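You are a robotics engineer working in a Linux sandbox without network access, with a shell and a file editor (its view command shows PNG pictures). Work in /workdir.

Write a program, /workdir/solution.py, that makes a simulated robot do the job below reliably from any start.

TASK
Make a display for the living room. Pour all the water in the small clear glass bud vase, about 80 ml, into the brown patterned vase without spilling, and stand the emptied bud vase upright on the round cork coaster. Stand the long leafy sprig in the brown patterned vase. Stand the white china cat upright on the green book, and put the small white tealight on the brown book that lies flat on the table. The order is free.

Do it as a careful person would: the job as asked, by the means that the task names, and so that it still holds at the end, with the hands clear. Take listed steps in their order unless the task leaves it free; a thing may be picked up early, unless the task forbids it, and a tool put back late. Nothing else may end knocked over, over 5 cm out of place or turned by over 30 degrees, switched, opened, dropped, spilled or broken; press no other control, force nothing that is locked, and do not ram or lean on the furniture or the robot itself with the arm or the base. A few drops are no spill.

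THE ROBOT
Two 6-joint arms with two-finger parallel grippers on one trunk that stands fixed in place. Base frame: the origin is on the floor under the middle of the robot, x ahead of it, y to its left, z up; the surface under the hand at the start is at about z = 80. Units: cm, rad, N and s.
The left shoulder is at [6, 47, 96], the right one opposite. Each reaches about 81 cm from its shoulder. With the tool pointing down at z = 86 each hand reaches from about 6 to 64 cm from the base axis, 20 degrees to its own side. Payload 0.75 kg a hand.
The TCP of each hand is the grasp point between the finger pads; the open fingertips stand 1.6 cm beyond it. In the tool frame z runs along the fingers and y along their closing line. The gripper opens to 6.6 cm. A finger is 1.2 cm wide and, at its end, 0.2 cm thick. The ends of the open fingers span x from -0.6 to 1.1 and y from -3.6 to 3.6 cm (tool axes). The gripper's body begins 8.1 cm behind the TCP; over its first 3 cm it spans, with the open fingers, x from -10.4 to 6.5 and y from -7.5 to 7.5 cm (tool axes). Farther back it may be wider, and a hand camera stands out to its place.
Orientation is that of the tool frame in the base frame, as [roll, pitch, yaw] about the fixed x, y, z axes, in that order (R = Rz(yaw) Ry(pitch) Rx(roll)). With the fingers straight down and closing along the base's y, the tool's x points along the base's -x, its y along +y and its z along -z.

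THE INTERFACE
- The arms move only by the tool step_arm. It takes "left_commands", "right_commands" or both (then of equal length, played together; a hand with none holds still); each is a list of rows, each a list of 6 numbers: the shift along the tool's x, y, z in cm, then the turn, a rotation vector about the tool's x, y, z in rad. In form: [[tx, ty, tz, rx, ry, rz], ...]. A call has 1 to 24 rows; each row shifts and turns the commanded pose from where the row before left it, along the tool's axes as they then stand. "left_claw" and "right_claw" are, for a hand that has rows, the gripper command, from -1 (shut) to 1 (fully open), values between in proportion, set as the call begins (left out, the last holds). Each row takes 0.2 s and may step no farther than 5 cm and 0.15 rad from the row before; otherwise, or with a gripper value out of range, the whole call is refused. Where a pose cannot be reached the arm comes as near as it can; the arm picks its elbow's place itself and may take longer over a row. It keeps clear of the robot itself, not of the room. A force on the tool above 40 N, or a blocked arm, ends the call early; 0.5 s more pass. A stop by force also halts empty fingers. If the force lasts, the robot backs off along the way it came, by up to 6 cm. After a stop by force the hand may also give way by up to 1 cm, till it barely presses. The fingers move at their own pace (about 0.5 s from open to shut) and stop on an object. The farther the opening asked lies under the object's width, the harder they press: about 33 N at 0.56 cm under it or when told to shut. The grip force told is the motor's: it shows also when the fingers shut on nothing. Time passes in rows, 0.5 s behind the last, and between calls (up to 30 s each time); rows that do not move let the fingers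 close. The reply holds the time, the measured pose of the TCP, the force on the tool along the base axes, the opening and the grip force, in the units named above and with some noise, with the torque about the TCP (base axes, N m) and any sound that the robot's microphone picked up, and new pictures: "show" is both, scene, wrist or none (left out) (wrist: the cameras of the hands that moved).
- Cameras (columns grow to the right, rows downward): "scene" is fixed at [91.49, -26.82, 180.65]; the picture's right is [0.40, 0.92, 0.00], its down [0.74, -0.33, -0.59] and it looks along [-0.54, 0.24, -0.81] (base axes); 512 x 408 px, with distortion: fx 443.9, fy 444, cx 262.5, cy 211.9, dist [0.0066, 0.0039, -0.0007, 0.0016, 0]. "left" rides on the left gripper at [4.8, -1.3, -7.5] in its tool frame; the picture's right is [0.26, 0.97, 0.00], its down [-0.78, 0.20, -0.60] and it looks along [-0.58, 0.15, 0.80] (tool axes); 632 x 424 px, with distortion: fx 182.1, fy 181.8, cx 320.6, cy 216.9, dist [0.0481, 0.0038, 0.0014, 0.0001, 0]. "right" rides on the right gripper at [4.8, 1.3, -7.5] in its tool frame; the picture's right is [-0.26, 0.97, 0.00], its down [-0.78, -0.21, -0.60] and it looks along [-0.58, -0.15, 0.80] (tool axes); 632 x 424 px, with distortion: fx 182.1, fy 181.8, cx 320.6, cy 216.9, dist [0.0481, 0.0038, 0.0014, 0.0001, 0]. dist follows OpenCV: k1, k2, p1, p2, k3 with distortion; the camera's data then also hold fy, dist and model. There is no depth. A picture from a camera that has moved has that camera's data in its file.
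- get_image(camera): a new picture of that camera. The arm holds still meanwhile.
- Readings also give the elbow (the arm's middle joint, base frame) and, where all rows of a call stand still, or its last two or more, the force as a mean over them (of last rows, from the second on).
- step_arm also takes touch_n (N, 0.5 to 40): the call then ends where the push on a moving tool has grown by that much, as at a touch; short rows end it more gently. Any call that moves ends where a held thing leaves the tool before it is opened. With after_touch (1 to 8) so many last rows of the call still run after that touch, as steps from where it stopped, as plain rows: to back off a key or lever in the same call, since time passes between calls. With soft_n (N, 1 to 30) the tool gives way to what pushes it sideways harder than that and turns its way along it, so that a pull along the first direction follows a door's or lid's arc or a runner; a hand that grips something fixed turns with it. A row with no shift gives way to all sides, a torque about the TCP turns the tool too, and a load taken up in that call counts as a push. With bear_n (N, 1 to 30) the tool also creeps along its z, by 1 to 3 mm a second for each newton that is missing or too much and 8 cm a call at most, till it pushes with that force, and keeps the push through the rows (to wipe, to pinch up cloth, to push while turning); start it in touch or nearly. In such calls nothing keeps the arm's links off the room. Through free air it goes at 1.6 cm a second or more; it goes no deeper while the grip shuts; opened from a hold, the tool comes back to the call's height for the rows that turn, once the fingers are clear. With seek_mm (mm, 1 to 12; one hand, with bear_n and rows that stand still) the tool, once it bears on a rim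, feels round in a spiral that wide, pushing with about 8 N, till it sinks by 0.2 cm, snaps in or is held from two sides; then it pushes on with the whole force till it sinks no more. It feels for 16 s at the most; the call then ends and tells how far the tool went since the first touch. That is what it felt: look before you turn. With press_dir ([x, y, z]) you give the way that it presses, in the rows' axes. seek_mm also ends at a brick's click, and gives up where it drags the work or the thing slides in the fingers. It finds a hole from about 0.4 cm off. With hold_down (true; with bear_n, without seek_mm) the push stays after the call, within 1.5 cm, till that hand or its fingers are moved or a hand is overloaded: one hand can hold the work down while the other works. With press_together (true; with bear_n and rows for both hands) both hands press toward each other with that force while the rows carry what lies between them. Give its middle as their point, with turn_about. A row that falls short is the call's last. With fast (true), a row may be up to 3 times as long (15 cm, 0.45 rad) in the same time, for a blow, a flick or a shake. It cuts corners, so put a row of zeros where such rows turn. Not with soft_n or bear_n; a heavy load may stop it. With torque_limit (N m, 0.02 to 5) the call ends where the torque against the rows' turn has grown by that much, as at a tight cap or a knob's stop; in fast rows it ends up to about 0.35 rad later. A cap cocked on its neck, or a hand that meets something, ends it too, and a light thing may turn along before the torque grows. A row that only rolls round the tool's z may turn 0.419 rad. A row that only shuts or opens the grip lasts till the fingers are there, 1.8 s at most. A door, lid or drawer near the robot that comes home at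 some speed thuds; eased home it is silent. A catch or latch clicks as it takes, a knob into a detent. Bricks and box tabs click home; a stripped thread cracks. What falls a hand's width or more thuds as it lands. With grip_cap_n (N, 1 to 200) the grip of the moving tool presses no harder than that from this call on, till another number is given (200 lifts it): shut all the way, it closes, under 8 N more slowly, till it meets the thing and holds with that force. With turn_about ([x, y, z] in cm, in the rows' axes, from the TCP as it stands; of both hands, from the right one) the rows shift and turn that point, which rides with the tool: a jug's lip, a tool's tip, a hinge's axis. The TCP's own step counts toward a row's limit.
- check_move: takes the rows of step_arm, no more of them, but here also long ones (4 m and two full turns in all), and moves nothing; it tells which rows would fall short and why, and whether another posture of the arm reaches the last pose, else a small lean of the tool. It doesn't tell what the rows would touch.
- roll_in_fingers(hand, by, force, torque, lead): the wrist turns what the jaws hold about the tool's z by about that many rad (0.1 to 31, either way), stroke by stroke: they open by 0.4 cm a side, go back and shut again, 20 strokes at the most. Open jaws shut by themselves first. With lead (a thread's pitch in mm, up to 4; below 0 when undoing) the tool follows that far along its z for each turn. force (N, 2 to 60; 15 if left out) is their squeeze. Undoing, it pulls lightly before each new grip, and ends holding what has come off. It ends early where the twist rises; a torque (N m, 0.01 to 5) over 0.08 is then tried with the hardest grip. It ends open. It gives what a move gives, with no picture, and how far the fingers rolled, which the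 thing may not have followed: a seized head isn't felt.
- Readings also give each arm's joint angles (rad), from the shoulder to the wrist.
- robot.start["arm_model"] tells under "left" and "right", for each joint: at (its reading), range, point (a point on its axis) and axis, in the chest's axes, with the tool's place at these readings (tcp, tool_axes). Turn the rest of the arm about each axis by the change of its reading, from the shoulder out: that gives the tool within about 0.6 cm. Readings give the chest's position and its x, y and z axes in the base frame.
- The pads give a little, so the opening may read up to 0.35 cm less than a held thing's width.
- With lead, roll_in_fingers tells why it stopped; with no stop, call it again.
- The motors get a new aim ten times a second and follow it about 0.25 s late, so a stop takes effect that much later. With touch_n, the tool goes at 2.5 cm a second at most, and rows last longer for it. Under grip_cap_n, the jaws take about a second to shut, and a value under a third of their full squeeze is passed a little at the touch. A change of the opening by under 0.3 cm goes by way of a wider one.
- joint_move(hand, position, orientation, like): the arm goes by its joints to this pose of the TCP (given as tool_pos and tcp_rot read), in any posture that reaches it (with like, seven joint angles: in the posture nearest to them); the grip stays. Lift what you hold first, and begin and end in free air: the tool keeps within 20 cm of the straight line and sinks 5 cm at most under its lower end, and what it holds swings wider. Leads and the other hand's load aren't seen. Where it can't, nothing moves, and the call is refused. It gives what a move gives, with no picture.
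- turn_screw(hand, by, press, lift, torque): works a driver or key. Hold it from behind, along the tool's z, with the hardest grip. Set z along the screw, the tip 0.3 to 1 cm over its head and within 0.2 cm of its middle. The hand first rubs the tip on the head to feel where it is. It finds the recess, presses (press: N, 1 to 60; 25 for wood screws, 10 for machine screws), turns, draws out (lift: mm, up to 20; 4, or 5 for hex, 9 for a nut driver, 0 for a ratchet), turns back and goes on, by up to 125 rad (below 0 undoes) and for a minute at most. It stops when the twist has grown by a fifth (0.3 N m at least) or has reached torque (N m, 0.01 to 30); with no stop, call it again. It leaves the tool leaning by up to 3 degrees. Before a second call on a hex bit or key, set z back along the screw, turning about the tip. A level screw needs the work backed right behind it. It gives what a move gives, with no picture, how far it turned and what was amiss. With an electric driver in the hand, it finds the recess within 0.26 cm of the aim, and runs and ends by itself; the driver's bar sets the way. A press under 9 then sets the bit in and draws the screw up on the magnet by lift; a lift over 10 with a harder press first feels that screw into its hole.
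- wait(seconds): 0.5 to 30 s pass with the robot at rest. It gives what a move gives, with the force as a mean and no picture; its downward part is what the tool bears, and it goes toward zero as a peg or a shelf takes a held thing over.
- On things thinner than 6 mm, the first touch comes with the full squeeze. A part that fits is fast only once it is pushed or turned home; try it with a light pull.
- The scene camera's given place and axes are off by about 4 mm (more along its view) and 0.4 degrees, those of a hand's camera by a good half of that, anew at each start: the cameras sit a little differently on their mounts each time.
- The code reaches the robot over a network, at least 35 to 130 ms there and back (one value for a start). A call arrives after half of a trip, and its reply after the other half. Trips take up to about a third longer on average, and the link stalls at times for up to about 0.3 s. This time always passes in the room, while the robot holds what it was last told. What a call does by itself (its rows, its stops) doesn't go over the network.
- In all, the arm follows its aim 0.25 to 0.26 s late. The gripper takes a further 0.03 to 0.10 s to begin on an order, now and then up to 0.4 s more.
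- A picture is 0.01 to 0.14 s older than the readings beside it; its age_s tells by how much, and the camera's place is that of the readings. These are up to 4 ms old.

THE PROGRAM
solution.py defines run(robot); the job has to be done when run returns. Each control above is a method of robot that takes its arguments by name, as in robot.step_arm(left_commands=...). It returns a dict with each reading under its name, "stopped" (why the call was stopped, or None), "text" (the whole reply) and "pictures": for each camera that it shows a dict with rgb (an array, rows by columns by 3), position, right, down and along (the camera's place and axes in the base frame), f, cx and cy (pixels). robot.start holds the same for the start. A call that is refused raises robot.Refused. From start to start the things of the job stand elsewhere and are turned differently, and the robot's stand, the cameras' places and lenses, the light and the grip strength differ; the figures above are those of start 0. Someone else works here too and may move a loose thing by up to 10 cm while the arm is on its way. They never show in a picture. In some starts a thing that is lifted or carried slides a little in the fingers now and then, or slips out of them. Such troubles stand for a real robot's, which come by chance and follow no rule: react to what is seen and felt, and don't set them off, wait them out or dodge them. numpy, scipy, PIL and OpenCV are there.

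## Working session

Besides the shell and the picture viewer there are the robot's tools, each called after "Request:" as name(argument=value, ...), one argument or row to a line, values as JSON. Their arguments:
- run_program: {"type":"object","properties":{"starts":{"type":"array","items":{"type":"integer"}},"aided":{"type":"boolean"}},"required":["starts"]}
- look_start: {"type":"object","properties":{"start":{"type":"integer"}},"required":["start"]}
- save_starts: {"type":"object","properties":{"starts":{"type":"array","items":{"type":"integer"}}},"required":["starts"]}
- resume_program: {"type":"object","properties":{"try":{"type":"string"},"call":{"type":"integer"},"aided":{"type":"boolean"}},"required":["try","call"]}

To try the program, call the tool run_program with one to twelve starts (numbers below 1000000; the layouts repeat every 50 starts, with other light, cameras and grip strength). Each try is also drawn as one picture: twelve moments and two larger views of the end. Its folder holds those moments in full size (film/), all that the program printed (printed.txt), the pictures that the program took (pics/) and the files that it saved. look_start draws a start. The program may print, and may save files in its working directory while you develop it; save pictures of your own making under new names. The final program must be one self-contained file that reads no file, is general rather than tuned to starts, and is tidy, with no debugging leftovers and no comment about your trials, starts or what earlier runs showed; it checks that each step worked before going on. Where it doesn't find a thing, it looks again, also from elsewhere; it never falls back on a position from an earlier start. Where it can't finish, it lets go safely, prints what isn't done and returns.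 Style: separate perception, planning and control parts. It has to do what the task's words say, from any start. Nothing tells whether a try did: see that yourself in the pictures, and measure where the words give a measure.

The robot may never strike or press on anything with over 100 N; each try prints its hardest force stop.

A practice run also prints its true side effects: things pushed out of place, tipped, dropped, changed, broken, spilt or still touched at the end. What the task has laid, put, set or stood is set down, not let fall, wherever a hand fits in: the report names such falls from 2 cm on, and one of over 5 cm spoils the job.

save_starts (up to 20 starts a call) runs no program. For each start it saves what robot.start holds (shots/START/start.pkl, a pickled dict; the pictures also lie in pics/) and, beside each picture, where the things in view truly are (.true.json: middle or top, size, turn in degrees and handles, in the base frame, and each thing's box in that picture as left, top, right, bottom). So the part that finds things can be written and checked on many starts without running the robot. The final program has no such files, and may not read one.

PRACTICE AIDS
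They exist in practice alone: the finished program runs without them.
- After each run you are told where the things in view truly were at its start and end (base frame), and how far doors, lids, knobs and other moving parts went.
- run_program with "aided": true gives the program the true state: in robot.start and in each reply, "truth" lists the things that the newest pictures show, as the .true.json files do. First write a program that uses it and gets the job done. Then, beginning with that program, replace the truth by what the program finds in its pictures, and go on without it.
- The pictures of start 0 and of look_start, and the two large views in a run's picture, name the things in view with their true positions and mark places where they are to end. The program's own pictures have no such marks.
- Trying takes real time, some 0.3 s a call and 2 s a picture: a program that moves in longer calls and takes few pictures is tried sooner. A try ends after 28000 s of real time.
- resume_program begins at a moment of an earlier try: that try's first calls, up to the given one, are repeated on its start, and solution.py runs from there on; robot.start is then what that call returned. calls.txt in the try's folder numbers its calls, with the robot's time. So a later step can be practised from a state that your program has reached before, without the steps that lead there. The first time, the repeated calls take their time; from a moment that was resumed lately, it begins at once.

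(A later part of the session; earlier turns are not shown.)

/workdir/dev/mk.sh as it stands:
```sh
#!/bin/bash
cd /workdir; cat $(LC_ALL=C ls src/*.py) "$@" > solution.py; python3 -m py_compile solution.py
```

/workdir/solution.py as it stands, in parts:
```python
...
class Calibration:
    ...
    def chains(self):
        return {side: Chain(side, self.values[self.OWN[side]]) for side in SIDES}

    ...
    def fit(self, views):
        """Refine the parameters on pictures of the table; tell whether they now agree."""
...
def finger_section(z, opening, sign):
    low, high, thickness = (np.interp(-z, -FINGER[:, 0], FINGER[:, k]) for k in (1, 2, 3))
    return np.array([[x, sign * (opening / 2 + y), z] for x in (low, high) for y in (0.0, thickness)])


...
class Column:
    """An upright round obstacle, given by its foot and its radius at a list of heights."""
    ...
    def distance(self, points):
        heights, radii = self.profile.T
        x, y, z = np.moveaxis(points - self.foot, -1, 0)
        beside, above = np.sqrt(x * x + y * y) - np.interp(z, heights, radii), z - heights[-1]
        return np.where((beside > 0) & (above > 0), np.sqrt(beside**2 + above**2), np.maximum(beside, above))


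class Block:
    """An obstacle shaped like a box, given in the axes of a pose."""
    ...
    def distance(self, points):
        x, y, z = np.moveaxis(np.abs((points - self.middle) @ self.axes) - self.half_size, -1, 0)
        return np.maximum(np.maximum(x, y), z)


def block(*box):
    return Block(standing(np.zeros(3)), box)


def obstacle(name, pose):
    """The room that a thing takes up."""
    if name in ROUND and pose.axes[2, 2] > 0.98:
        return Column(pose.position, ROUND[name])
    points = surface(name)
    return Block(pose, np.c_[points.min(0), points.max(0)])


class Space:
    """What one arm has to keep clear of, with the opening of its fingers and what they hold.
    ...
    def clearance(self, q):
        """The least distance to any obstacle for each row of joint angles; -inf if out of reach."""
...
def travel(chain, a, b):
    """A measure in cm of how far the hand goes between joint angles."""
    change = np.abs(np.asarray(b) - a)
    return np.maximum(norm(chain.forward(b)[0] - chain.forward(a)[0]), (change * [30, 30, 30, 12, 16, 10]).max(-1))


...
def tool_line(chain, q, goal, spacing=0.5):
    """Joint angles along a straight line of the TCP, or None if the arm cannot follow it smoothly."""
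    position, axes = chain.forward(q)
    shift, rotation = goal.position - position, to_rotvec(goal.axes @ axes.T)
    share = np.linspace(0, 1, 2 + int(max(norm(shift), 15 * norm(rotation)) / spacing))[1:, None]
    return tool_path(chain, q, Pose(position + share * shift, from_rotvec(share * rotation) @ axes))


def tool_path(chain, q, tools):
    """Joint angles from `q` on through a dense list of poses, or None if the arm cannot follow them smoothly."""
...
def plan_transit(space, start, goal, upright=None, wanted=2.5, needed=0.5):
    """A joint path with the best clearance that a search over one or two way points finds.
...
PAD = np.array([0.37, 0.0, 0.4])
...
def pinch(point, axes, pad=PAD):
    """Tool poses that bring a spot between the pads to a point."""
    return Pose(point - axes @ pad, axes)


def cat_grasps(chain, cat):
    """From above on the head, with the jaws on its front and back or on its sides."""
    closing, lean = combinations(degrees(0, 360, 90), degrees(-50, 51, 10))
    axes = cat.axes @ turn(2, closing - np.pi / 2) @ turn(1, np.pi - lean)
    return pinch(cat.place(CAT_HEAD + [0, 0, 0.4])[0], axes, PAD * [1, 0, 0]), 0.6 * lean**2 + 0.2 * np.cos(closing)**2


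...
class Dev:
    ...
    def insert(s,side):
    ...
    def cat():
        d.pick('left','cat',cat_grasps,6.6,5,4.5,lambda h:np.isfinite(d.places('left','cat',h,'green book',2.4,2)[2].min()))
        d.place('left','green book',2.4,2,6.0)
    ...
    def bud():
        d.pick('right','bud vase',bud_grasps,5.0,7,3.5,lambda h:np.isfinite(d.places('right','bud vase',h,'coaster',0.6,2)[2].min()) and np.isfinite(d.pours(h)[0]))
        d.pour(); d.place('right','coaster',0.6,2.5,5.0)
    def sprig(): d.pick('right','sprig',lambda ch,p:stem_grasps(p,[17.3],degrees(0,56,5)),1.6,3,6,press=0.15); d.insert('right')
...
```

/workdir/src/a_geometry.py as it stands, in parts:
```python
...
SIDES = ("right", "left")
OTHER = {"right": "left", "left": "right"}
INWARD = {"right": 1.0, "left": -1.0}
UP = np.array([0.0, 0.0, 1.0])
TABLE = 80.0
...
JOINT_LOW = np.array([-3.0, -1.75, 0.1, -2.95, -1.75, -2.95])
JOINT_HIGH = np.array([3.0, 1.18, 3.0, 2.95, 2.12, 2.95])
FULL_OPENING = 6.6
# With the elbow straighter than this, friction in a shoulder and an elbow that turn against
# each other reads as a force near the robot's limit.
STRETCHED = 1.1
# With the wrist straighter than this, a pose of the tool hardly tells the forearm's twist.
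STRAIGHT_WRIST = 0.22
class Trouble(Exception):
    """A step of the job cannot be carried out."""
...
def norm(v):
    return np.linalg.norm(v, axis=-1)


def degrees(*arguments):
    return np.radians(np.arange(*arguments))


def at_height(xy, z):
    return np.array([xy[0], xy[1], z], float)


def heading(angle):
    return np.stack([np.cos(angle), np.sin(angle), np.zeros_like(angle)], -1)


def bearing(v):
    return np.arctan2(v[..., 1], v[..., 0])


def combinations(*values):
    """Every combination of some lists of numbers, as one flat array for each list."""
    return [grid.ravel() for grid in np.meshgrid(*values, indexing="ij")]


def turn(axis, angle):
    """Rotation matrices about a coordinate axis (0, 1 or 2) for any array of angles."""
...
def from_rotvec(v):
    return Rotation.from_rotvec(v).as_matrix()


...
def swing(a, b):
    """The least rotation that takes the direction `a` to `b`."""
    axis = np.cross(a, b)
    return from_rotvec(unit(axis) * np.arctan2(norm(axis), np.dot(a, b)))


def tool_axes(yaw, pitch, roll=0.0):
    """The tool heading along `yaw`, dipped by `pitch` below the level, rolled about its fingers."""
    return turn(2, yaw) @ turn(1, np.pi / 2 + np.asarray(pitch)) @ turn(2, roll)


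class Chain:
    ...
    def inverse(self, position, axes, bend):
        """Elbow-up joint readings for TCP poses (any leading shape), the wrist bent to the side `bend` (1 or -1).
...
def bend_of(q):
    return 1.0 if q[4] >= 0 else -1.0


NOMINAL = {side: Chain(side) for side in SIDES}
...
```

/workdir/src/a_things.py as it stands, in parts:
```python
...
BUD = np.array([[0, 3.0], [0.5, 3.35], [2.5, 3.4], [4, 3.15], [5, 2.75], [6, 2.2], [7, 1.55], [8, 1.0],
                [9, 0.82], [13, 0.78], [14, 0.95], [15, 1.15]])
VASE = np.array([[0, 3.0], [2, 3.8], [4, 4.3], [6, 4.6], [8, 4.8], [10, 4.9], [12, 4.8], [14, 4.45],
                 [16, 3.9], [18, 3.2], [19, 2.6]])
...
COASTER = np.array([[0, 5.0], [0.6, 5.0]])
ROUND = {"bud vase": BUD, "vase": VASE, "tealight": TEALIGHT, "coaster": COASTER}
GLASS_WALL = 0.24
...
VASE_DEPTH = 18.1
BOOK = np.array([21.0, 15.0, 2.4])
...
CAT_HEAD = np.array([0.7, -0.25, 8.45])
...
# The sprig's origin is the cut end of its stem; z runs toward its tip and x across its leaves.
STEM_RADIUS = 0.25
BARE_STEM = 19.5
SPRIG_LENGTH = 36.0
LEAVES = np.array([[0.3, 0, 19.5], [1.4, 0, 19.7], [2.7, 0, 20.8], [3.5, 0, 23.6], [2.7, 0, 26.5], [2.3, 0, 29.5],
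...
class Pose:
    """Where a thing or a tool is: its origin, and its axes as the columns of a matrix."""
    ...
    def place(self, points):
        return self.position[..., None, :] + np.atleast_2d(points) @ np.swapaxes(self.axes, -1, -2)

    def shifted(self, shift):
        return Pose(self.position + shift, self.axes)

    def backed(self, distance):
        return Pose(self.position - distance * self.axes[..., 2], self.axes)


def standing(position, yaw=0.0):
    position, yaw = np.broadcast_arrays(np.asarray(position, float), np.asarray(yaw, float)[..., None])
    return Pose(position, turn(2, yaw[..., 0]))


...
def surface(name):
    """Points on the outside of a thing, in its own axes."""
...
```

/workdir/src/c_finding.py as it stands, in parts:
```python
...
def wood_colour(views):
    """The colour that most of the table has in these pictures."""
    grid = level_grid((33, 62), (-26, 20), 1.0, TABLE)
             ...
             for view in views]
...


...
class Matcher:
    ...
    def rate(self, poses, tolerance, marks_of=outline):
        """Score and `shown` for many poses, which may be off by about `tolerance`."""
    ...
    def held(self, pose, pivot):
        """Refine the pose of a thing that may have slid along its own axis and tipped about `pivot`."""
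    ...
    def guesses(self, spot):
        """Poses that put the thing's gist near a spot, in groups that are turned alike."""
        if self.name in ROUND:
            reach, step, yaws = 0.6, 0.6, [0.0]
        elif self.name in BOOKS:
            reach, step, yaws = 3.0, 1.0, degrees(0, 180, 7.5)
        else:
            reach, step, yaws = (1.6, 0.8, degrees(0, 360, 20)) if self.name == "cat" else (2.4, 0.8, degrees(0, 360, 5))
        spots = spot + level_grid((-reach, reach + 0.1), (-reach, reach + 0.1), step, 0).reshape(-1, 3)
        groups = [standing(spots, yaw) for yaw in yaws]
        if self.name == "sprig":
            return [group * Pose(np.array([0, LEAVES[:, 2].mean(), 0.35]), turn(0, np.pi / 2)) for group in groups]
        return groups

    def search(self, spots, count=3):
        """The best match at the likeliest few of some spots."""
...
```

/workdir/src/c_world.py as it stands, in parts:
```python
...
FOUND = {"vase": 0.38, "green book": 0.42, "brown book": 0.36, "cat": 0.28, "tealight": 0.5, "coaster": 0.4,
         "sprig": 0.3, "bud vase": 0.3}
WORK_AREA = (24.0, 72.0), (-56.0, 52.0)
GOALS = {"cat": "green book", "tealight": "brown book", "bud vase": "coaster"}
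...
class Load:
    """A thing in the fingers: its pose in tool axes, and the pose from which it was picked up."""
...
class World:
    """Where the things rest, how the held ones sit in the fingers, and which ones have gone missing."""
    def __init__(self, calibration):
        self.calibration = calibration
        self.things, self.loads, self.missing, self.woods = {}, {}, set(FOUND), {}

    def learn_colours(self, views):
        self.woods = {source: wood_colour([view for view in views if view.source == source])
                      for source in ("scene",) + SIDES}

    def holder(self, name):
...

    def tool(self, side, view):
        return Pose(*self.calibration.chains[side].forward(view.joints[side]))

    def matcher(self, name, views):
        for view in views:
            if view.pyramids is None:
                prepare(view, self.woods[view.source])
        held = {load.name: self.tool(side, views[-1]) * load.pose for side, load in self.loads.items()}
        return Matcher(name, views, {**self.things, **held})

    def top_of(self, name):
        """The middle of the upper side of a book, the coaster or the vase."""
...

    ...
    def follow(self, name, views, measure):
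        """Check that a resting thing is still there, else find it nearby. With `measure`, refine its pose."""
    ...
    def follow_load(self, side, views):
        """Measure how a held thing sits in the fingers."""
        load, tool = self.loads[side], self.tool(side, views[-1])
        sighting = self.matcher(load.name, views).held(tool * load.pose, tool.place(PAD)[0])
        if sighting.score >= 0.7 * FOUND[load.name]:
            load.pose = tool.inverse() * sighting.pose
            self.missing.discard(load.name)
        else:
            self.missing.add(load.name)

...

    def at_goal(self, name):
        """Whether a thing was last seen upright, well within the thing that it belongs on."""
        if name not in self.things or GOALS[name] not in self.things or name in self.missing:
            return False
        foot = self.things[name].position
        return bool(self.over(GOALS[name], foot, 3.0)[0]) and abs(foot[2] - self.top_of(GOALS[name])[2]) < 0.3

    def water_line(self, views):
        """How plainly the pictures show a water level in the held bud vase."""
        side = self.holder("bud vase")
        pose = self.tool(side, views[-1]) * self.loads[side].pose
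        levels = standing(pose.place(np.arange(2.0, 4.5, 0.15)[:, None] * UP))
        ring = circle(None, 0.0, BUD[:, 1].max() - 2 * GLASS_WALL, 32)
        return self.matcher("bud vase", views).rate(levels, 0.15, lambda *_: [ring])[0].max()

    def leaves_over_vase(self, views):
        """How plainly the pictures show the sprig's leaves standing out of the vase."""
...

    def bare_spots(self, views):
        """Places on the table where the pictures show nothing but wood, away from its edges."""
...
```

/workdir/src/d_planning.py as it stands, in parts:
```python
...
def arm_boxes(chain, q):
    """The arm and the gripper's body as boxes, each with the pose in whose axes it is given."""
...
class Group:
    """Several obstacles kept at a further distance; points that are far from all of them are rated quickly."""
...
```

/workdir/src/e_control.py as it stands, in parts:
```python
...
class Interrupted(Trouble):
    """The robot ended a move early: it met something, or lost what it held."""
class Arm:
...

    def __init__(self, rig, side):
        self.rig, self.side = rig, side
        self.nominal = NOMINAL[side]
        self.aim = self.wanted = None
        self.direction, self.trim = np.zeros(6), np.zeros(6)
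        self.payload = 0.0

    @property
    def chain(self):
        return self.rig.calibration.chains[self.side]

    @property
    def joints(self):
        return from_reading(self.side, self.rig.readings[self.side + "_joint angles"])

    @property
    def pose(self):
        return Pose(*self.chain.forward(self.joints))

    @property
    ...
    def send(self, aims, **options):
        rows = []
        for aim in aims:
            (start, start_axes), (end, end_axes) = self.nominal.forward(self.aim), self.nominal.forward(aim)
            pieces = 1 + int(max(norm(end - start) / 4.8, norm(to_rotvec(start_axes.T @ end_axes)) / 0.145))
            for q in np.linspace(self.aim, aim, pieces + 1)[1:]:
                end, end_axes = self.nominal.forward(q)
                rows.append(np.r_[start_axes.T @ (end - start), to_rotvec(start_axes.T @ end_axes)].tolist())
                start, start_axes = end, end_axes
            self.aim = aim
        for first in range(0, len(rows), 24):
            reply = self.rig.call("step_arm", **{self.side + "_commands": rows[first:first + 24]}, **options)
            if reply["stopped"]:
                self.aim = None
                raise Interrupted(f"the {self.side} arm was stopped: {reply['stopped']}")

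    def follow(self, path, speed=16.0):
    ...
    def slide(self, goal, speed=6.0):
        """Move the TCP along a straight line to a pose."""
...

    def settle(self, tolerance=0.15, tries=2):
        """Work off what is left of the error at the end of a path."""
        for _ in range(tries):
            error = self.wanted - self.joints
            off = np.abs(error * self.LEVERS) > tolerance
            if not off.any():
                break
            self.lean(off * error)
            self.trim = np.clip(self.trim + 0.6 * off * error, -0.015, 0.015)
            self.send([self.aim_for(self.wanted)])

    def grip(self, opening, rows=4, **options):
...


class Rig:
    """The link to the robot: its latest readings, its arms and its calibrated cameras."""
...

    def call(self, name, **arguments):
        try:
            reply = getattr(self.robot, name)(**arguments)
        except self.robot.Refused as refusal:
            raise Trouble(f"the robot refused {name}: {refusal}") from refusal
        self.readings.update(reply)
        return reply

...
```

```bash
cd /workdir && cat > src/d_plans.py <<'E'


# =====================================================================================
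# Planning: grasps, places, the pour and viewpoints
# =====================================================================================

@dataclass(frozen=True)
class Handling:
    """How wide the fingers open for a thing, what they read when holding it, from how far they come, its kg."""

    opening: float
    widths: tuple
    standoff: float
    mass: float


HANDLING = {"cat": Handling(6.6, (3.3, 5.0), 5.0, 0.15), "tealight": Handling(6.0, (3.2, 4.1), 5.0, 0.02),
            "bud vase": Handling(5.0, (1.0, 2.5), 7.0, 0.16), "sprig": Handling(2.0, (0.2, 0.9), 4.0, 0.02)}
LIFT = 4.5
POUR_TILTS = degrees(0, 143, 2)
INSERT_STEPS = 45


def pinch(point, axes, pad=PAD):
    """Tool poses that bring a spot between the pads to a point."""
    return Pose(point - axes @ pad, axes)


def withdrawn(name, tools, distance):
    """Tool poses drawn away from a grasp: backward from the bud vase or a sprig in the air, else upward."""
    if name == "bud vase" or (name == "sprig" and tools.position[..., 2].min() > TABLE + 6):
        return tools.backed(distance)
    return tools.shifted(distance * UP)


def cat_grasps(chain, cat):
    """From above on the head, with the jaws on its front and back or on its sides."""
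    closing, lean = combinations(degrees(0, 360, 90), degrees(-50, 51, 10))
    axes = cat.axes @ turn(2, closing - np.pi / 2) @ turn(1, np.pi - lean)
    return pinch(cat.place(CAT_HEAD + [0, 0, 0.2])[0], axes, PAD * [1, 0, 0]), 0.6 * lean**2 + 0.2 * np.cos(closing)**2


def tealight_grasps(chain, tealight):
    yaw, pitch, roll = combinations(degrees(-90, 91, 10), degrees(35, 91, 5), [0, np.pi])
    axes = tool_axes(chain.outward(tealight.position) + yaw, pitch, roll)
    return pinch(tealight.position + 0.9 * UP, axes, [0.37, 0, 0.9]), np.pi / 2 - pitch + 0.3 * np.abs(yaw)


def bud_grasps(chain, bud):
    """From the side, low on the neck."""
    yaw, pitch = combinations(degrees(-70, 71, 10), degrees(15, 51, 5))
    axes = tool_axes(chain.outward(bud.position) + yaw, pitch)
    return pinch(bud.position + 10.2 * UP, axes, PAD * [1, 0, 0]), 1.5 * np.abs(pitch - 0.4) + 0.3 * np.abs(yaw)


def stem_grasps(chain, sprig, distances=(BARE_STEM - 2.3,), leans=degrees(-20, 56, 5)):
    """At these distances from the stem's end, with the fingertips down on what it lies on."""
    along, lean, tip, flip = combinations(distances, leans, degrees(-30, 31, 5), [0, np.pi])
    axes = turn(2, bearing(-sprig.axes[:, 2])) @ turn(0, tip) @ turn(1, np.pi - lean) @ turn(2, flip)
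    corners = np.concatenate([finger_section(1.6, 2 * STEM_RADIUS, sign) for sign in (-1, 1)])
    tools = pinch(sprig.position + along[:, None] * sprig.axes[:, 2], axes, [0.37, 0, 1.4])
    sunk = sprig.position[2] - STEM_HEIGHT - tools.place(corners)[..., 2].min(1)
    return tools.shifted(sunk[:, None] * UP), 10 * tip**2 + lean**2 + 8 * np.minimum(lean, 0)**2


def stem_end_grasps(chain, sprig):
    return stem_grasps(chain, sprig, (2.5, 4.5), degrees(-55, 21, 5))


def offered_stem_grasps(chain, sprig):
    """Just under the leaves of a sprig that the other hand holds out."""
    lean, tip, side, flip = combinations(degrees(0, 41, 10), degrees(-40, 41, 10), [0, np.pi], [0, np.pi])
    axes = sprig.axes @ turn(2, side + tip + np.pi / 2) @ turn(1, np.pi / 2 + lean) @ turn(2, flip)
    return pinch(sprig.place((BARE_STEM - 2.3) * UP)[0], axes, [0.37, 0, 0.6]), 2 * tip**2 + lean**2


GRASPS = {"cat": cat_grasps, "tealight": tealight_grasps, "bud vase": bud_grasps, "sprig": stem_grasps}


def upright_rests(feet):
    """Poses that stand a thing on any of these feet, turned any way."""
    feet, yaws = np.atleast_2d(feet), degrees(0, 360, 10)
    return standing(np.repeat(feet, len(yaws), 0), np.tile(yaws, len(feet)))


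def pour_path(mouth, held, tool_heading, way):
    """Tool poses that tip the bud vase through POUR_TILTS over a vase's mouth.

    It turns about the level line along `tool_heading`, to one side or the other.
    """
    tilt = POUR_TILTS[:, None]
    keys = np.array([[0, 11, 1.5], [30, 7, 2.8], [55, 2.6, 2.7], [64, 1.7, 2.2], [76, 1.0, 1.3], [90, 0.8, 0.9],
                     [142, 0.2, 0.8]])
    short, above = (np.interp(tilt, np.radians(keys[:, 0]), keys[:, k]) for k in (1, 2))
    axis = way * heading(np.array(tool_heading))
    toward = np.cross(axis, UP)
    upright = swing(held.axes[:, 2], UP)
    axes = from_rotvec(tilt * axis) @ turn(2, tool_heading - bearing(upright[:, 2])) @ upright
    lip = mouth + above * UP - short * toward - BUD[-1, 1] * (np.cos(tilt) * toward - np.sin(tilt) * UP)
    return pinch(lip, axes, held.place(BUD[-1, 0] * UP)[0])


def insert_path(mouth, held, tool_heading, lean):
    """Tool poses that lower the sprig's cut end down the middle of a vase, righting the sprig on the way."""
    depth = min(VASE_DEPTH - 0.4, held.inverse().place(PAD + [0, 0, 1])[0, 2] - 0.6)
    below = np.linspace(-4.0, depth, INSERT_STEPS)
    tilt = np.minimum(lean, np.arctan2(0.9, np.maximum(below, 0)))
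    forward = turn(2, tool_heading - bearing(held.axes[2]))
    axes = from_rotvec(-tilt[:, None] * heading(np.array(tool_heading + np.pi / 2))) @ forward
    return Pose(mouth - below[:, None] * UP, axes) * held.inverse()


@dataclass
class Plan:
    """The joint angles in free air from which an action starts, and what was chosen for it."""

    cost: float
    side: str
    start: np.ndarray
    choice: object = None


def cheapest(plans):
    return min((plan for plan in plans if plan is not None and np.isfinite(plan.cost)),
               key=lambda plan: plan.cost, default=None)


class Planner:
    """Chooses actions from what the world holds and from where the arms stand.

    A `use` is one of the methods that plan what a hand does with a load: given the side, the
    load and the bend of the wrist, it gives a plan or None.
    """

    def __init__(self, arms, world):
        self.arms, self.world = arms, world

    def space(self, side, opening, load=None, touchable=(), floor=TABLE, other_joints=None):
        world, other = self.world, self.arms[OTHER[side]]
        obstacles = {name: obstacle(name, pose) for name, pose in world.things.items()
                     if load is None or name != load.name}
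        obstacles["table"] = block((20, 130), (-100, 100), (0, floor if world.things else TABLE + VASE[-1, 0]))
        obstacles["far side"] = block((76, 130), (-100, 100), (0, 110))
        obstacles["stand"] = block((-20, 20), (-60, 60), (0, 83.5))
        obstacles["shoulder"] = Column(at_height(NOMINAL[side].shoulder, TABLE), [(0, 9), (12, 8), (20, 6)])
        if world.planted:
            obstacles["leaves"] = Column(world.top_of("vase"), [(0, 3), (3, 6), (SPRIG_LENGTH - VASE_DEPTH + 1, 7)])
        q = other.joints if other_joints is None else other_joints
        tool, reach = Pose(*other.chain.forward(q)), other.opening / 2
        boxes = arm_boxes(other.chain, q) + [(tool, ((-2, 2.5), (-reach - 2, reach + 2), (-8, 1.6)))]
        obstacles["other arm"] = Group([Block(*box) for box in boxes], 1.0)
        if other.side in world.loads:
            obstacles[world.loads[other.side].name] = obstacle(world.loads[other.side].name, tool * world.loads[other.side].pose)
        points = () if load is None else load.pose.place(surface(load.name))
        return Space(self.arms[side].chain, obstacles, opening, points, touchable)

    def carrying(self, side, load, **options):
        return self.space(side, np.mean(HANDLING[load.name].widths), load, **options)

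    def detour(self, side, q):
        return 0.015 * travel(self.arms[side].chain, self.arms[side].joints, np.nan_to_num(q))

    def transit(self, side, goal):
        """A joint path to a goal that stays above whatever small things may lie on the table."""
        arm, load = self.arms[side], self.world.loads.get(side)
        upright = None if load is None or load.name == "sprig" else load.pose.axes[:, 2]
        return plan_transit(self.space(side, arm.opening, load, floor=TABLE + BOOK[2]), arm.joints, goal, upright)

    def rate_grasps(self, side, name, thing, grasps, **options):
        """The candidate grasps that the arm can reach, the best first, as plans that choose a load."""
        handling, plans = HANDLING[name], []
        tools, costs = grasps(self.arms[side].chain, thing)
        space = self.space(side, handling.opening, touchable=("table", name) + tuple(
            support for support in GOALS.values() if thing.position[2] > TABLE + 0.5), **options)
        for bend in (1.0, -1.0):
            total = costs + space.rate(tools, bend)[1]
            good = np.flatnonzero(np.isfinite(total))
            if len(good):
                starts, more = space.rate(withdrawn(name, tools[good], handling.standoff), bend, 1.0)
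                more = more + space.rate(tools[good].shifted(LIFT * UP), bend, 1.0)[1]
                plans += [Plan(total[k] + 0.3 * extra, side, start, Load(name, tools[k].inverse() * thing, thing))
                          for k, start, extra in zip(good, starts, more) if np.isfinite(extra)]
        return sorted(plans, key=lambda plan: plan.cost)

    def useful(self, plans, use, enough=4, most=50):
        """The best of some grasps, counting in what can be done with the load afterwards."""
        found = []
        for plan in plans[:most // 2] + plans[most // 2::1 + len(plans) // most * 2]:
            then = use(plan.side, plan.choice, bend_of(plan.start))
            if then is not None:
                found.append(replace(plan, cost=plan.cost + 0.7 * then.cost))
                if len(found) == enough:
                    break
        return cheapest(found)

    def grasp(self, name, use, grasps, sides=SIDES):
        thing = self.world.pose_of(name, {side: arm.joints for side, arm in self.arms.items()})
        return cheapest(self.useful(self.rate_grasps(side, name, thing, grasps), use) for side in sides)

    def placement(self, side, load, bend, rests, costs=0.0):
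        """Choose one of some poses in which the load could be set down."""
        touchable = ("table",) + tuple(support for support in GOALS.values() if rests.position[0, 2] > TABLE + 0.5)
        space = self.space(side, HANDLING[load.name].opening, load, touchable)
        tools = rests * load.pose.inverse()
        rise = max(3.0, TABLE + LIFT - rests.position[0, 2])
        starts, above = space.rate(tools.shifted(rise * UP), bend)
        leaving = space.chain.inverse(*withdrawn(load.name, tools, HANDLING[load.name].standoff), bend)
        costs = costs + space.rate(tools, bend)[1] + 0.3 * above + self.detour(side, starts)
        best = np.where(np.isfinite(leaving).all(1), costs, np.inf).argmin()
        return cheapest([Plan(costs[best], side, starts[best], rests[best])])

    def to_goal(self, side, load, bend):
        return self.placement(side, load, bend, upright_rests(self.world.top_of(GOALS[load.name])))

    def to_origin(self, side, load, bend):
        rests = load.origin[None] if load.name == "sprig" else upright_rests(load.origin.position)
        return self.placement(side, load, bend, rests)

    def to_middle(self, side, load, bend):
        """Set the load down where the table is bare, both arms reach well and nothing stands close."""
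        spots = self.world.bare
        gaps = [obstacle(name, pose).distance(spots + UP) for name, pose in self.world.things.items() if name != load.name]
        costs = (0.2 * np.max([norm(spots - chain.shoulder) for chain in NOMINAL.values()], 0)
                 + 0.3 * np.maximum(0, 12 - norm(spots - self.world.things["vase"].position)))
        costs = np.where((np.min(gaps, 0) > 5) & (norm(spots - load.origin.position) > 6), costs, np.inf)
        best = np.argsort(costs)[:20]
        rests = upright_rests(spots[best])
        return self.placement(side, load, bend, rests, np.repeat(costs[best], len(rests.position) // len(best)))

    def pour_joints(self, side, load, bend, choice):
        """The joint path of a pour and how well it clears everything, or None."""
        path = tool_path(self.arms[side].chain, pour_path(self.world.top_of("vase"), load.pose, *choice), bend)
        if path is None:
            return None, 0.0
        close, clear = (self.carrying(side, load, touchable=names).clearance(path[::3]).min() for names in ((), ("vase",)))
        return (path if close > 0.2 and clear > 0.8 else None), clear

    def pour(self, side, load, bend):
        plans, outward = [], self.arms[side].chain.outward(self.world.top_of("vase"))
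        for choice in zip(*combinations(outward + degrees(-70, 71, 10), [1, -1])):
            path, clear = self.pour_joints(side, load, bend, choice)
            if path is not None:
                steps = np.abs(np.diff(path, axis=0))
                margin = np.minimum(path - JOINT_LOW, JOINT_HIGH - path).min()
                cost = (max(0, 2.5 - clear)**2 + 0.1 * steps.sum() + 3 * steps.max() + 4 * max(0, 0.25 - margin)
                        + 3 * max(0, 0.5 - np.abs(path[:, 4]).min()) + 2 * max(0, STRETCHED - path[:, 2].min()))
                plans.append(Plan(cost + 0.5 * self.detour(side, path[0]), side, path[0], choice))
        return cheapest(plans)

    def pour_and_place(self, side, load, bend):
        plan = self.pour(side, load, bend)
        if plan is None:
            return None
        then = self.to_goal(side, load, bend) if "coaster" in self.world.things else None
        return replace(plan, cost=plan.cost + (5.0 if then is None else then.cost))

    def insertion(self, side, load, bend):
        mouth, space = self.world.top_of("vase"), self.carrying(side, load, touchable=("vase", "table"))
        plans = []
        for choice in zip(*combinations(space.chain.outward(mouth) + degrees(-75, 76, 15), degrees(0, 31, 10))):
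            tools = insert_path(mouth, load.pose, *choice)
            path = tool_path(space.chain, tools, bend)
            if path is not None and tool_line(space.chain, path[-1], tools[-1].backed(6.0)) is not None:
                cost = space.rate(tools[::11], bend)[1].max() + 3 * max(0, STRETCHED - path[:, 2].min()) + choice[1]
                plans.append(Plan(cost + 0.5 * self.detour(side, path[0]), side, path[0], choice))
        return cheapest(plans)

    def offer(self, side, load, bend):
        """Hold the sprig out level, so that the other hand can take it and stand it in the vase."""
        x, y, z, yaw, roll = combinations([32, 39, 46], [2, 8, 14], [101, 106], degrees(-30, 31, 30), degrees(-40, 41, 20))
        axes = turn(2, INWARD[side] * np.pi / 2 + yaw) @ turn(1, np.pi / 2) @ turn(2, roll + np.pi / 2)
        if (load.origin.axes[2, 1] > 0) != (axes[:, 2, 1].mean() > 0):
            axes = axes @ turn(2, np.pi)
        poses = Pose(np.c_[x, -INWARD[side] * y, z], axes)
        starts, costs = self.carrying(side, load).rate(poses * load.pose.inverse(), bend, 4.0)
        costs = costs + 0.3 * self.detour(side, starts)
        for k in np.argsort(costs)[:6]:
            if np.isfinite(costs[k]):
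                takes = self.rate_grasps(OTHER[side], "sprig", poses[k], offered_stem_grasps, other_joints=starts[k])
                if takes and takes[0].cost < 3:
                    return Plan(costs[k] + takes[0].cost, side, starts[k])
        return None

    def viewpoint(self, side, target, distance, pitch, yaw=0.0):
        """Joint angles that aim the hand's camera at a target, about from this distance and direction."""
        arm = self.arms[side]
        far, down, turned = combinations(distance * np.array([0.8, 1, 1.2]), pitch + degrees(-20, 21, 10),
                                         yaw + degrees(-30, 31, 10))
        axes = tool_axes(arm.chain.outward(target) + turned, down)
        tools = pinch(target - far[:, None] * axes[..., 2], axes, HAND_CAMERA)
        wish = 3 * np.abs(far / distance - 1) + 2 * np.abs(down - pitch) + 2 * np.abs(turned - yaw)
        space = self.space(side, FULL_OPENING, floor=TABLE + BUD[-1, 0])
        plans = []
        for bend in (1.0, -1.0):
            starts, costs = space.rate(tools, bend, 3.0)
            costs = costs + wish + 0.3 * self.detour(side, starts) + 3 * np.maximum(0, STRETCHED - np.nan_to_num(starts[:, 2]))
            plans.append(Plan(costs.min(), side, starts[costs.argmin()]))
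        return cheapest(plans)

    def posture(self, side, x, y, z, pitch, roll, yaw):
        """Joint angles for a pose that is mirrored between the arms; its angles are in degrees."""
        position, sign = np.array([x, -INWARD[side] * y, z], float), INWARD[side]
        axes = tool_axes(NOMINAL[side].outward(position) + sign * np.radians(yaw), np.radians(pitch), sign * np.radians(roll))
        options = [NOMINAL[side].inverse(position, axes, bend) for bend in (1.0, -1.0)]
        return min(options, key=lambda q: np.nan_to_num(abs(q[3]), nan=np.inf))
E
python3 - <<'E'
p='/workdir/src/a_things.py'; s=open(p).read()
s=s.replace("STEM_RADIUS = 0.25\n","STEM_RADIUS = 0.25\nSTEM_HEIGHT = 0.35\n")
open(p,'w').write(s)
p='/workdir/src/a_geometry.py'; s=open(p).read()
s=s.replace("FULL_OPENING = 6.6\n","FULL_OPENING = 6.6\n# In tool axes: the middle of the finger pads, and about where a hand's camera sits.\nPAD = np.array([0.37, 0.0, 0.4])\nHAND_CAMERA = np.array([4.8, 0.0, -7.5])\n")
open(p,'w').write(s)
p='/workdir/src/c_finding.py'; s=open(p).read()
s=s.replace("LEAVES[:, 2].mean(), 0.35]","LEAVES[:, 2].mean(), STEM_HEIGHT]")
open(p,'w').write(s)
p='/workdir/src/c_world.py'; s=open(p).read()
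s=s.replace('''        self.things, self.loads, self.missing, self.woods = {}, {}, set(FOUND), {}

    def learn_colours(self, views):
        self.woods = {source: wood_colour([view for view in views if view.source == source])
                      for source in ("scene",) + SIDES}
''','''        self.things, self.loads, self.missing = {}, {}, set(FOUND)
        self.woods, self.bare, self.planted = {}, None, False

    def learn(self, views):
        """Take in the first pictures of the table: its colour, its bare places and the things on it."""
        self.woods = {source: wood_colour([view for view in views if view.source == source])
                      for source in ("scene",) + SIDES}
        self.bare = self.bare_spots(views)
        for name in FOUND:
            self.search(name, views)
''')
s=s.replace('''    def tool(self, side, view):
        return Pose(*self.calibration.chains[side].forward(view.joints[side]))
''','''    def tool(self, side, joints):
        return Pose(*self.calibration.chains[side].forward(joints[side]))

    def pose_of(self, name, joints):
        side = self.holder(name)
        return self.things[name] if side is None else self.tool(side, joints) * self.loads[side].pose
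''')
s=s.replace("held = {load.name: self.tool(side, views[-1]) * load.pose for side, load in self.loads.items()}","held = {load.name: self.pose_of(load.name, views[-1].joints) for load in self.loads.values()}")
s=s.replace("self.loads[side], self.tool(side, views[-1])","self.loads[side], self.tool(side, views[-1].joints)")
s=s.replace('''        side = self.holder("bud vase")
        pose = self.tool(side, views[-1]) * self.loads[side].pose
''','''        pose = self.pose_of("bud vase", views[-1].joints)
''')
open(p,'w').write(s)

p='/workdir/src/e_control.py'; s=open(p).read()
s=s.replace('''            if reply["stopped"]:
                self.aim = None
                raise Interrupted(f"the {self.side} arm was stopped: {reply['stopped']}")
''','''            if reply["stopped"] or "out of reach" in reply["text"]:
                self.aim = None
                raise Interrupted(f"the {self.side} arm was stopped: {reply['stopped'] or 'out of reach'}")
        if np.abs(self.joints - self.aim).max() > 0.25:
            self.aim = None
            raise Interrupted(f"the {self.side} arm has strayed from its path")
''')
s=s.replace('''    def settle(self''','''    def retrace(self, path, speed):
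        """Go back to the start of a path from wherever the arm is on it."""
        nearest = travel(self.nominal, path, self.joints).argmin()
        self.follow(np.concatenate([[self.joints], path[nearest::-1]]), speed)

    def settle(self''')
open(p,'w').write(s)
E
cat > src/f_job.py <<'E'


# =====================================================================================
# Control: the job
# =====================================================================================

# Poses of the right hand, mirrored for the left: x, distance from the middle, z, pitch, roll and yaw.
PARK = (22, 36, 120, 55, 0, 10)
SURVEY = [(50, 19, 108, 85, -100, 30), (26, 44, 114, 30, -110, 60), (25, 38, 107, 55, -20, -10),
          (48, 48, 112, 40, 120, 60), (32, 0, 118, 30, 140, 60), (43, -4, 109, 25, 120, 40),
          (29, 12, 112, 20, 140, -60), (27, -1, 113, 45, 30, -70)]
SECOND_SURVEY = [(44, 30, 110, 75, 90, 20), (36, 12, 112, 60, -60, 0), (30, 24, 110, 40, 0, 30), (42, 5, 114, 55, 70, 10)]
CAMERAS = ("scene",) + SIDES
ROUNDS = 5


class Job:
    """Carries out the steps of the display, checking each and trying again where one fails."""

    def __init__(self, robot):
        self.rig = Rig(robot)
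        self.arms = self.rig.arms
        self.world = World(self.rig.calibration)
        self.planner = Planner(self.arms, self.world)
        self.poured = False

    # ---- moving and looking ----

    def go(self, side, goal):
        """Move through free air to some joint angles."""
        arm, load = self.arms[side], self.world.loads.get(side)
        if travel(arm.chain, arm.joints, goal) < 0.8 and load is None:
            return
        path = self.planner.transit(side, goal)
        if path is None:
            raise Trouble(f"there is no clear way for the {side} arm")
        arm.follow(path, 22 if load is None else 10)
        self.check_grip(side)

    def check_grip(self, side):
        load = self.world.loads.get(side)
        if load is not None and not self.holds(side, load.name):
            raise Trouble(f"the {load.name} has slipped out of the fingers")

    def holds(self, side, name):
        low, high = HANDLING[name].widths
        return low < self.arms[side].opening < high

    def park(self):
        """Draw every empty hand back."""
        for side in SIDES:
            if side not in self.world.loads:
                self.open_hand(side, FULL_OPENING)
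                self.go(side, self.planner.posture(side, *PARK))

    def open_hand(self, side, opening):
        if abs(self.arms[side].opening - opening) > 0.3:
            self.arms[side].grip(opening)

    def watch(self, side, target, distance=38.0, pitch=0.8, yaw=0.0):
        """Aim an empty hand's camera at a target; tell whether that could be done."""
        plan = None if side in self.world.loads else self.planner.viewpoint(side, target, distance, pitch, yaw)
        if plan is None or self.planner.transit(side, plan.start) is None:
            return False
        self.go(side, plan.start)
        return True

    def look(self):
        return [self.rig.look(camera) for camera in CAMERAS]

    def observe(self, *focus):
        """Take new pictures; tell by how far any thing is off from where it was believed to be."""
        shift = self.world.observe(self.look(), focus)
        return np.inf if self.world.missing.intersection(focus) else shift

    def survey(self):
        """Photograph the table from many sides, calibrate arms and cameras on that, and find the things."""
        self.park()
        views = self.look()
        for poses in (SURVEY, SECOND_SURVEY):
            for side in SIDES:
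                for pose in poses:
                    try:
                        self.go(side, self.planner.posture(side, *pose))
                    except Interrupted:
                        continue
                    views.append(self.rig.look(side))
                self.park()
            if self.rig.calibration.fit(views):
                self.world.learn(views)
                return
        raise Trouble("the pictures of the table do not agree with each other")

    def find(self, name):
        """Make sure that a resting thing's place is known, looking from more and more places if it is missing."""
        world = self.world
        if name not in world.missing or world.holder(name):
            return
        targets = [(np.array([45.0, y, TABLE]), np.inf) for y in (0.0, -25.0, 25.0)]
        if name in world.things:
            if world.search(name, self.look(), 13.0):
                return
            targets.insert(0, (world.things[name].place(surface(name)).mean(0), 16.0))
        for side in SIDES:
            if side not in world.loads:
                self.back_off(side)
        views = []
        for target, reach in targets:
            for side in SIDES:
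                for yaw in (-0.5, 0.5):
                    if self.watch(side, target, 30.0, 1.0, yaw):
                        views.append(self.rig.look(side))
                self.park()
            if world.search(name, views + self.look(), reach):
                return
        raise Trouble(f"the {name} is nowhere to be seen")

    def back_off(self, side):
        """Take a low hand straight back and up, as far as it has room."""
        arm = self.arms[side]
        if arm.pose.position[2] > TABLE + 25:
            return
        space = self.planner.space(side, arm.opening, self.world.loads.get(side), ("table",))
        goals = [arm.pose.backed(back).shifted(up * UP) for back, up in ((5, 7), (0, 7), (6, 2), (3, 3), (0, 3))]
        paths = [tool_line(arm.chain, arm.joints, goal) for goal in goals]
        paths = [path for path in paths if path is not None]
        if paths:
            arm.follow(max(paths, key=lambda path: np.minimum(space.clearance(path[2::3]), 1.5).mean()), 8)

    # ---- picking up and setting down ----

    def take(self, name, use):
        """Get a thing into a hand that can `use` it, with the other hand's help if need be; tell which hand."""
        if self.world.holder(name):
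            return self.world.holder(name)
        self.find(name)
        if self.planner.grasp(name, use, GRASPS[name]) is not None:
            return self.pick(name, use, GRASPS[name])
        if name == "sprig":
            helper = self.pick(name, self.planner.offer, stem_end_grasps)
            self.park()
            self.line_up(helper, self.planner.offer, [name], np.inf)
            return self.pick(name, use, offered_stem_grasps, (OTHER[helper],))
        helper = self.pick(name, self.planner.to_middle, GRASPS[name])
        self.set_down(helper, self.planner.to_middle)
        self.park()
        return self.pick(name, use, GRASPS[name])

    def pick(self, name, use, grasps, sides=SIDES):
        """Grasp and lift a thing, following it if it moves and trying again if the fingers miss it."""
        world, misses = self.world, 0
        for attempt in range(6):
            self.find(name)
            plan = self.planner.grasp(name, use, grasps, sides)
            if plan is None:
                raise Trouble(f"no grasp on the {name} is within reach")
            if attempt == 0 and name in world.things:
                sides = (plan.side,)
                self.watch(OTHER[plan.side], (world.things[name] * plan.choice.pose.inverse()).position)
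            arm, opening = self.arms[plan.side], HANDLING[name].opening + (2.0 if world.holder(name) else 0.0)
            self.open_hand(arm.side, opening)
            self.go(arm.side, plan.start)
            if self.observe(name) > 1.2:
                continue
            if self.reach_for(arm, plan.choice, 0.4 * (1 + misses) * (name == "sprig" and name in world.things)):
                self.lift(arm, plan.choice)
                return arm.side
            misses += 1
            self.open_hand(arm.side, opening)
            arm.slide(withdrawn(name, arm.pose, HANDLING[name].standoff))
            self.observe(name)
        raise Trouble(f"the {name} could not be grasped")

    def reach_for(self, arm, load, press):
        """Put the fingers round a thing and, if it is still there, shut them; tell whether they hold it."""
        def tool():
            return self.world.pose_of(load.name, self.rig.joints) * load.pose.inverse()

        arm.slide(withdrawn(load.name, tool(), 1.3))
        arm.settle()
        if self.observe(load.name) > 1.0:
            return False
        arm.slide(tool().shifted(-press * UP), 3)
        arm.grip(0, rows=6)
        return self.holds(arm.side, load.name)

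    def lift(self, arm, load):
        """Take a grasped thing off what it rests on, or out of the other hand."""
        world, name = self.world, load.name
        helper = world.holder(name)
        pose = arm.pose.inverse() * world.pose_of(name, self.rig.joints)
        centred = replace(pose, position=pose.position + (load.pose.position - pose.position) * [0, 1, 0])
        origin = world.things.pop(name) if helper is None else world.loads[helper].origin
        world.loads[arm.side] = Load(name, load.pose if name == "sprig" else centred, origin)
        arm.payload = HANDLING[name].mass
        if helper is None:
            arm.slide(arm.pose.shifted(LIFT * UP), 4)
        else:
            self.let_go(helper)
            self.park()
        self.check_grip(arm.side)

    def line_up(self, side, use, focus, tolerance):
        """Carry the load to where its `use` starts, again and again until new pictures show no change."""
        for _ in range(6):
            for name in focus:
                self.find(name)
            plan = use(side, self.world.loads[side], bend_of(self.arms[side].joints))
            if plan is None:
                raise Trouble(f"the {side} hand cannot go on with the {self.world.loads[side].name} as it holds it")
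            self.go(side, plan.start)
            if self.observe(*focus) <= tolerance:
                return plan
        raise Trouble(f"the pictures of the {' and the '.join(focus)} do not settle")

    def set_down(self, side, use, *support):
        arm, load = self.arms[side], self.world.loads[side]
        rest = self.line_up(side, use, [load.name, *support], 1.5).choice
        tool = rest * load.pose.inverse()
        arm.slide(tool.shifted(0.8 * UP), 4)
        arm.settle()
        arm.slide(tool.shifted(-0.3 * UP), 2)
        self.check_grip(side)
        self.world.things[load.name] = rest
        self.let_go(side)
        self.observe(load.name)

    def let_go(self, side):
        """Open the fingers gently and draw them away."""
        arm, name = self.arms[side], self.world.loads.pop(side).name
        arm.payload = 0.0
        arm.grip(arm.opening + 0.6)
        arm.grip(max(HANDLING[name].opening, 3.0))
        path = tool_line(arm.chain, arm.wanted, withdrawn(name, arm.pose, 6.0).shifted(0.5 * UP))
        if path is None:
            self.back_off(side)
        else:
            arm.follow(path, 6)

    # ---- the steps ----

    def move(self, name):
        """Put a thing on the book or coaster where it belongs."""
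        self.find(GOALS[name])
        self.set_down(self.take(name, self.planner.to_goal), self.planner.to_goal, GOALS[name])

    def pour(self):
        """Empty the bud vase into the vase; it stays in the hand."""
        self.find("vase")
        side, focus = self.take("bud vase", self.planner.pour_and_place), ("bud vase", "vase")
        arm, drained = self.arms[side], 0
        for _ in range(4):
            self.watch(OTHER[side], self.world.top_of("vase"), 32.0, 0.55)
            drained += self.tip(arm, self.line_up(side, self.planner.pour, focus, 1.0).choice)
            views = self.look()
            self.world.observe(views, focus)
            self.poured = drained > (self.world.water_line(views) > WATER_LINE)
            if self.poured:
                return
        raise Trouble("the bud vase could not be lined up with the vase")

    def tip(self, arm, choice):
        """Tip the bud vase short of spilling, correct the aim, pour and right it; tell whether it was poured."""
        def joints():
            return self.planner.pour_joints(arm.side, self.world.loads[arm.side], bend_of(arm.joints), choice)[0]

        path = joints()
        if path is None:
            return False
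        aiming, brink = np.searchsorted(POUR_TILTS, np.radians([61, 73]))
        try:
            arm.follow(path[:aiming + 1], 10)
            for _ in range(3):
                arm.settle()
                shift, corrected = self.observe("bud vase", "vase"), joints()
                if shift > 3.0 or corrected is None:
                    return False
                path = corrected
                if shift < 0.8:
                    break
                arm.follow(path[aiming - 1:aiming + 1], 4)
            arm.follow(path[aiming:brink + 1], 4)
            arm.settle()
            arm.follow(path[brink:], 2.5)
            self.rig.call("wait", seconds=5)
            self.check_grip(arm.side)
            return True
        finally:
            arm.retrace(path, 8)

    def plant(self):
        """Stand the sprig in the vase."""
        world = self.world
        self.find("vase")
        side = self.take("sprig", self.planner.insertion)
        arm, load, entered = self.arms[side], world.loads[side], INSERT_STEPS // 3
        for attempt in range(3):
            self.watch(OTHER[side], world.top_of("vase") + 3 * UP, 32.0, 0.55, 0.4 * attempt)
            choice = self.line_up(side, self.planner.insertion, ("sprig", "vase"), 0.7).choice
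            path = tool_path(arm.chain, insert_path(world.top_of("vase"), load.pose, *choice), bend_of(arm.joints))
            if path is None:
                continue
            arm.follow(path[:6], 4)
            arm.settle()
            arm.follow(path[5:entered + 1], 4)
            if self.observe("sprig") < 1.8:
                arm.follow(path[entered:], 5)
                self.check_grip(side)
                world.planted = True
                self.let_go(side)
                world.things["sprig"] = load.origin
                self.check_sprig()
                return
            arm.retrace(path, 5)
        raise Trouble("the sprig's stem does not go into the vase")

    def check_sprig(self):
        world = self.world
        world.planted = world.leaves_over_vase(self.look()) > LEAVES_SEEN
        if world.planted:
            world.things.pop("sprig", None)
        else:
            world.missing.add("sprig")

    # ---- the whole ----

    def recover(self):
        """After a trouble: put back what is still held, draw the hands away and find what was lost."""
        world = self.world
        for side, load in list(world.loads.items()):
            if self.holds(side, load.name):
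                self.back_off(side)
                self.set_down(side, self.planner.to_origin)
            else:
                world.drop(side, self.rig.joints)
                self.arms[side].payload = 0.0
                self.open_hand(side, HANDLING[load.name].opening)
        for side in SIDES:
            self.back_off(side)
        self.park()
        self.observe()
        for name in HANDLING:
            if name in world.things:
                self.find(name)

    def attempt(self, action, *arguments):
        """Run an action; tell whether it came through without trouble."""
        try:
            action(*arguments)
            return True
        except Trouble as trouble:
            print(f"Trouble: {trouble}.")
            return False

    def undone(self):
        """The steps that are not done, by their description."""
        world = self.world
        steps = {"stand the cat on the green book": (world.at_goal("cat"), self.move, "cat"),
                 "put the tealight on the brown book": (world.at_goal("tealight"), self.move, "tealight"),
                 "pour the water into the vase": (self.poured, self.pour),
                 "stand the emptied bud vase on the coaster": (self.poured and world.at_goal("bud vase"), self.move, "bud vase"),
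                 "stand the sprig in the vase": (world.planted, self.plant)}
        return {text: step for text, (done, *step) in steps.items() if not done}

    def work(self):
        for rounds_left in range(ROUNDS)[::-1]:
            for text in self.undone():
                step = self.undone().get(text)
                waits = not self.poured and (step == [self.move, "bud vase"] or (step == [self.plant] and rounds_left > 0))
                if step and not waits and not (self.attempt(*step) and self.attempt(self.park)):
                    self.attempt(self.recover) or self.attempt(self.recover)
            self.observe()
            if self.world.planted:
                self.check_sprig()
            if not self.undone():
                return

    def finish(self):
        """Leave with empty hands: whatever is still held is lowered onto the table first."""
        for side, load in list(self.world.loads.items()):
            arm = self.arms[side]
            lowest = (arm.pose * load.pose).place(surface(load.name))[:, 2].min()
            self.attempt(arm.slide, arm.pose.shifted((TABLE - lowest) * UP), 3)
            self.attempt(self.let_go, side)
        self.attempt(self.park)


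def run(robot):
    job = Job(robot)
    if job.attempt(job.survey) or job.attempt(job.survey):
        job.attempt(job.work)
    job.finish()
    for text in job.undone():
        print(f"Not done: {text}.")
E
python3 - <<'E'
p='/workdir/src/c_world.py'; s=open(p).read()
s=s.replace('''WORK_AREA =''','''WATER_LINE = 0.33
LEAVES_SEEN = 0.25
WORK_AREA =''')
s=s.replace('''    def at_goal(''','''    def drop(self, side, joints):
        """Note that a load has left the fingers: it is missing, somewhere under the hand."""
        load = self.loads[side]
        middle = surface(load.name).mean(0)
        shift = (self.pose_of(load.name, joints).place(middle) - load.origin.place(middle))[0] * [1, 1, 0]
        del self.loads[side]
        if self.holder(load.name) is None:
            self.things[load.name] = load.origin.shifted(shift)
            self.missing.add(load.name)

    def at_goal(''')
open(p,'w').write(s)
p='/workdir/src/e_control.py'; s=open(p).read()
s=s.replace('''    def call(self, name''','''    @property
    def joints(self):
        return {side: arm.joints for side, arm in self.arms.items()}

    def call(self, name''')
open(p,'w').write(s)
E
dev/mk.sh; wc -l solution.py
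```

```text
2104 solution.py
```

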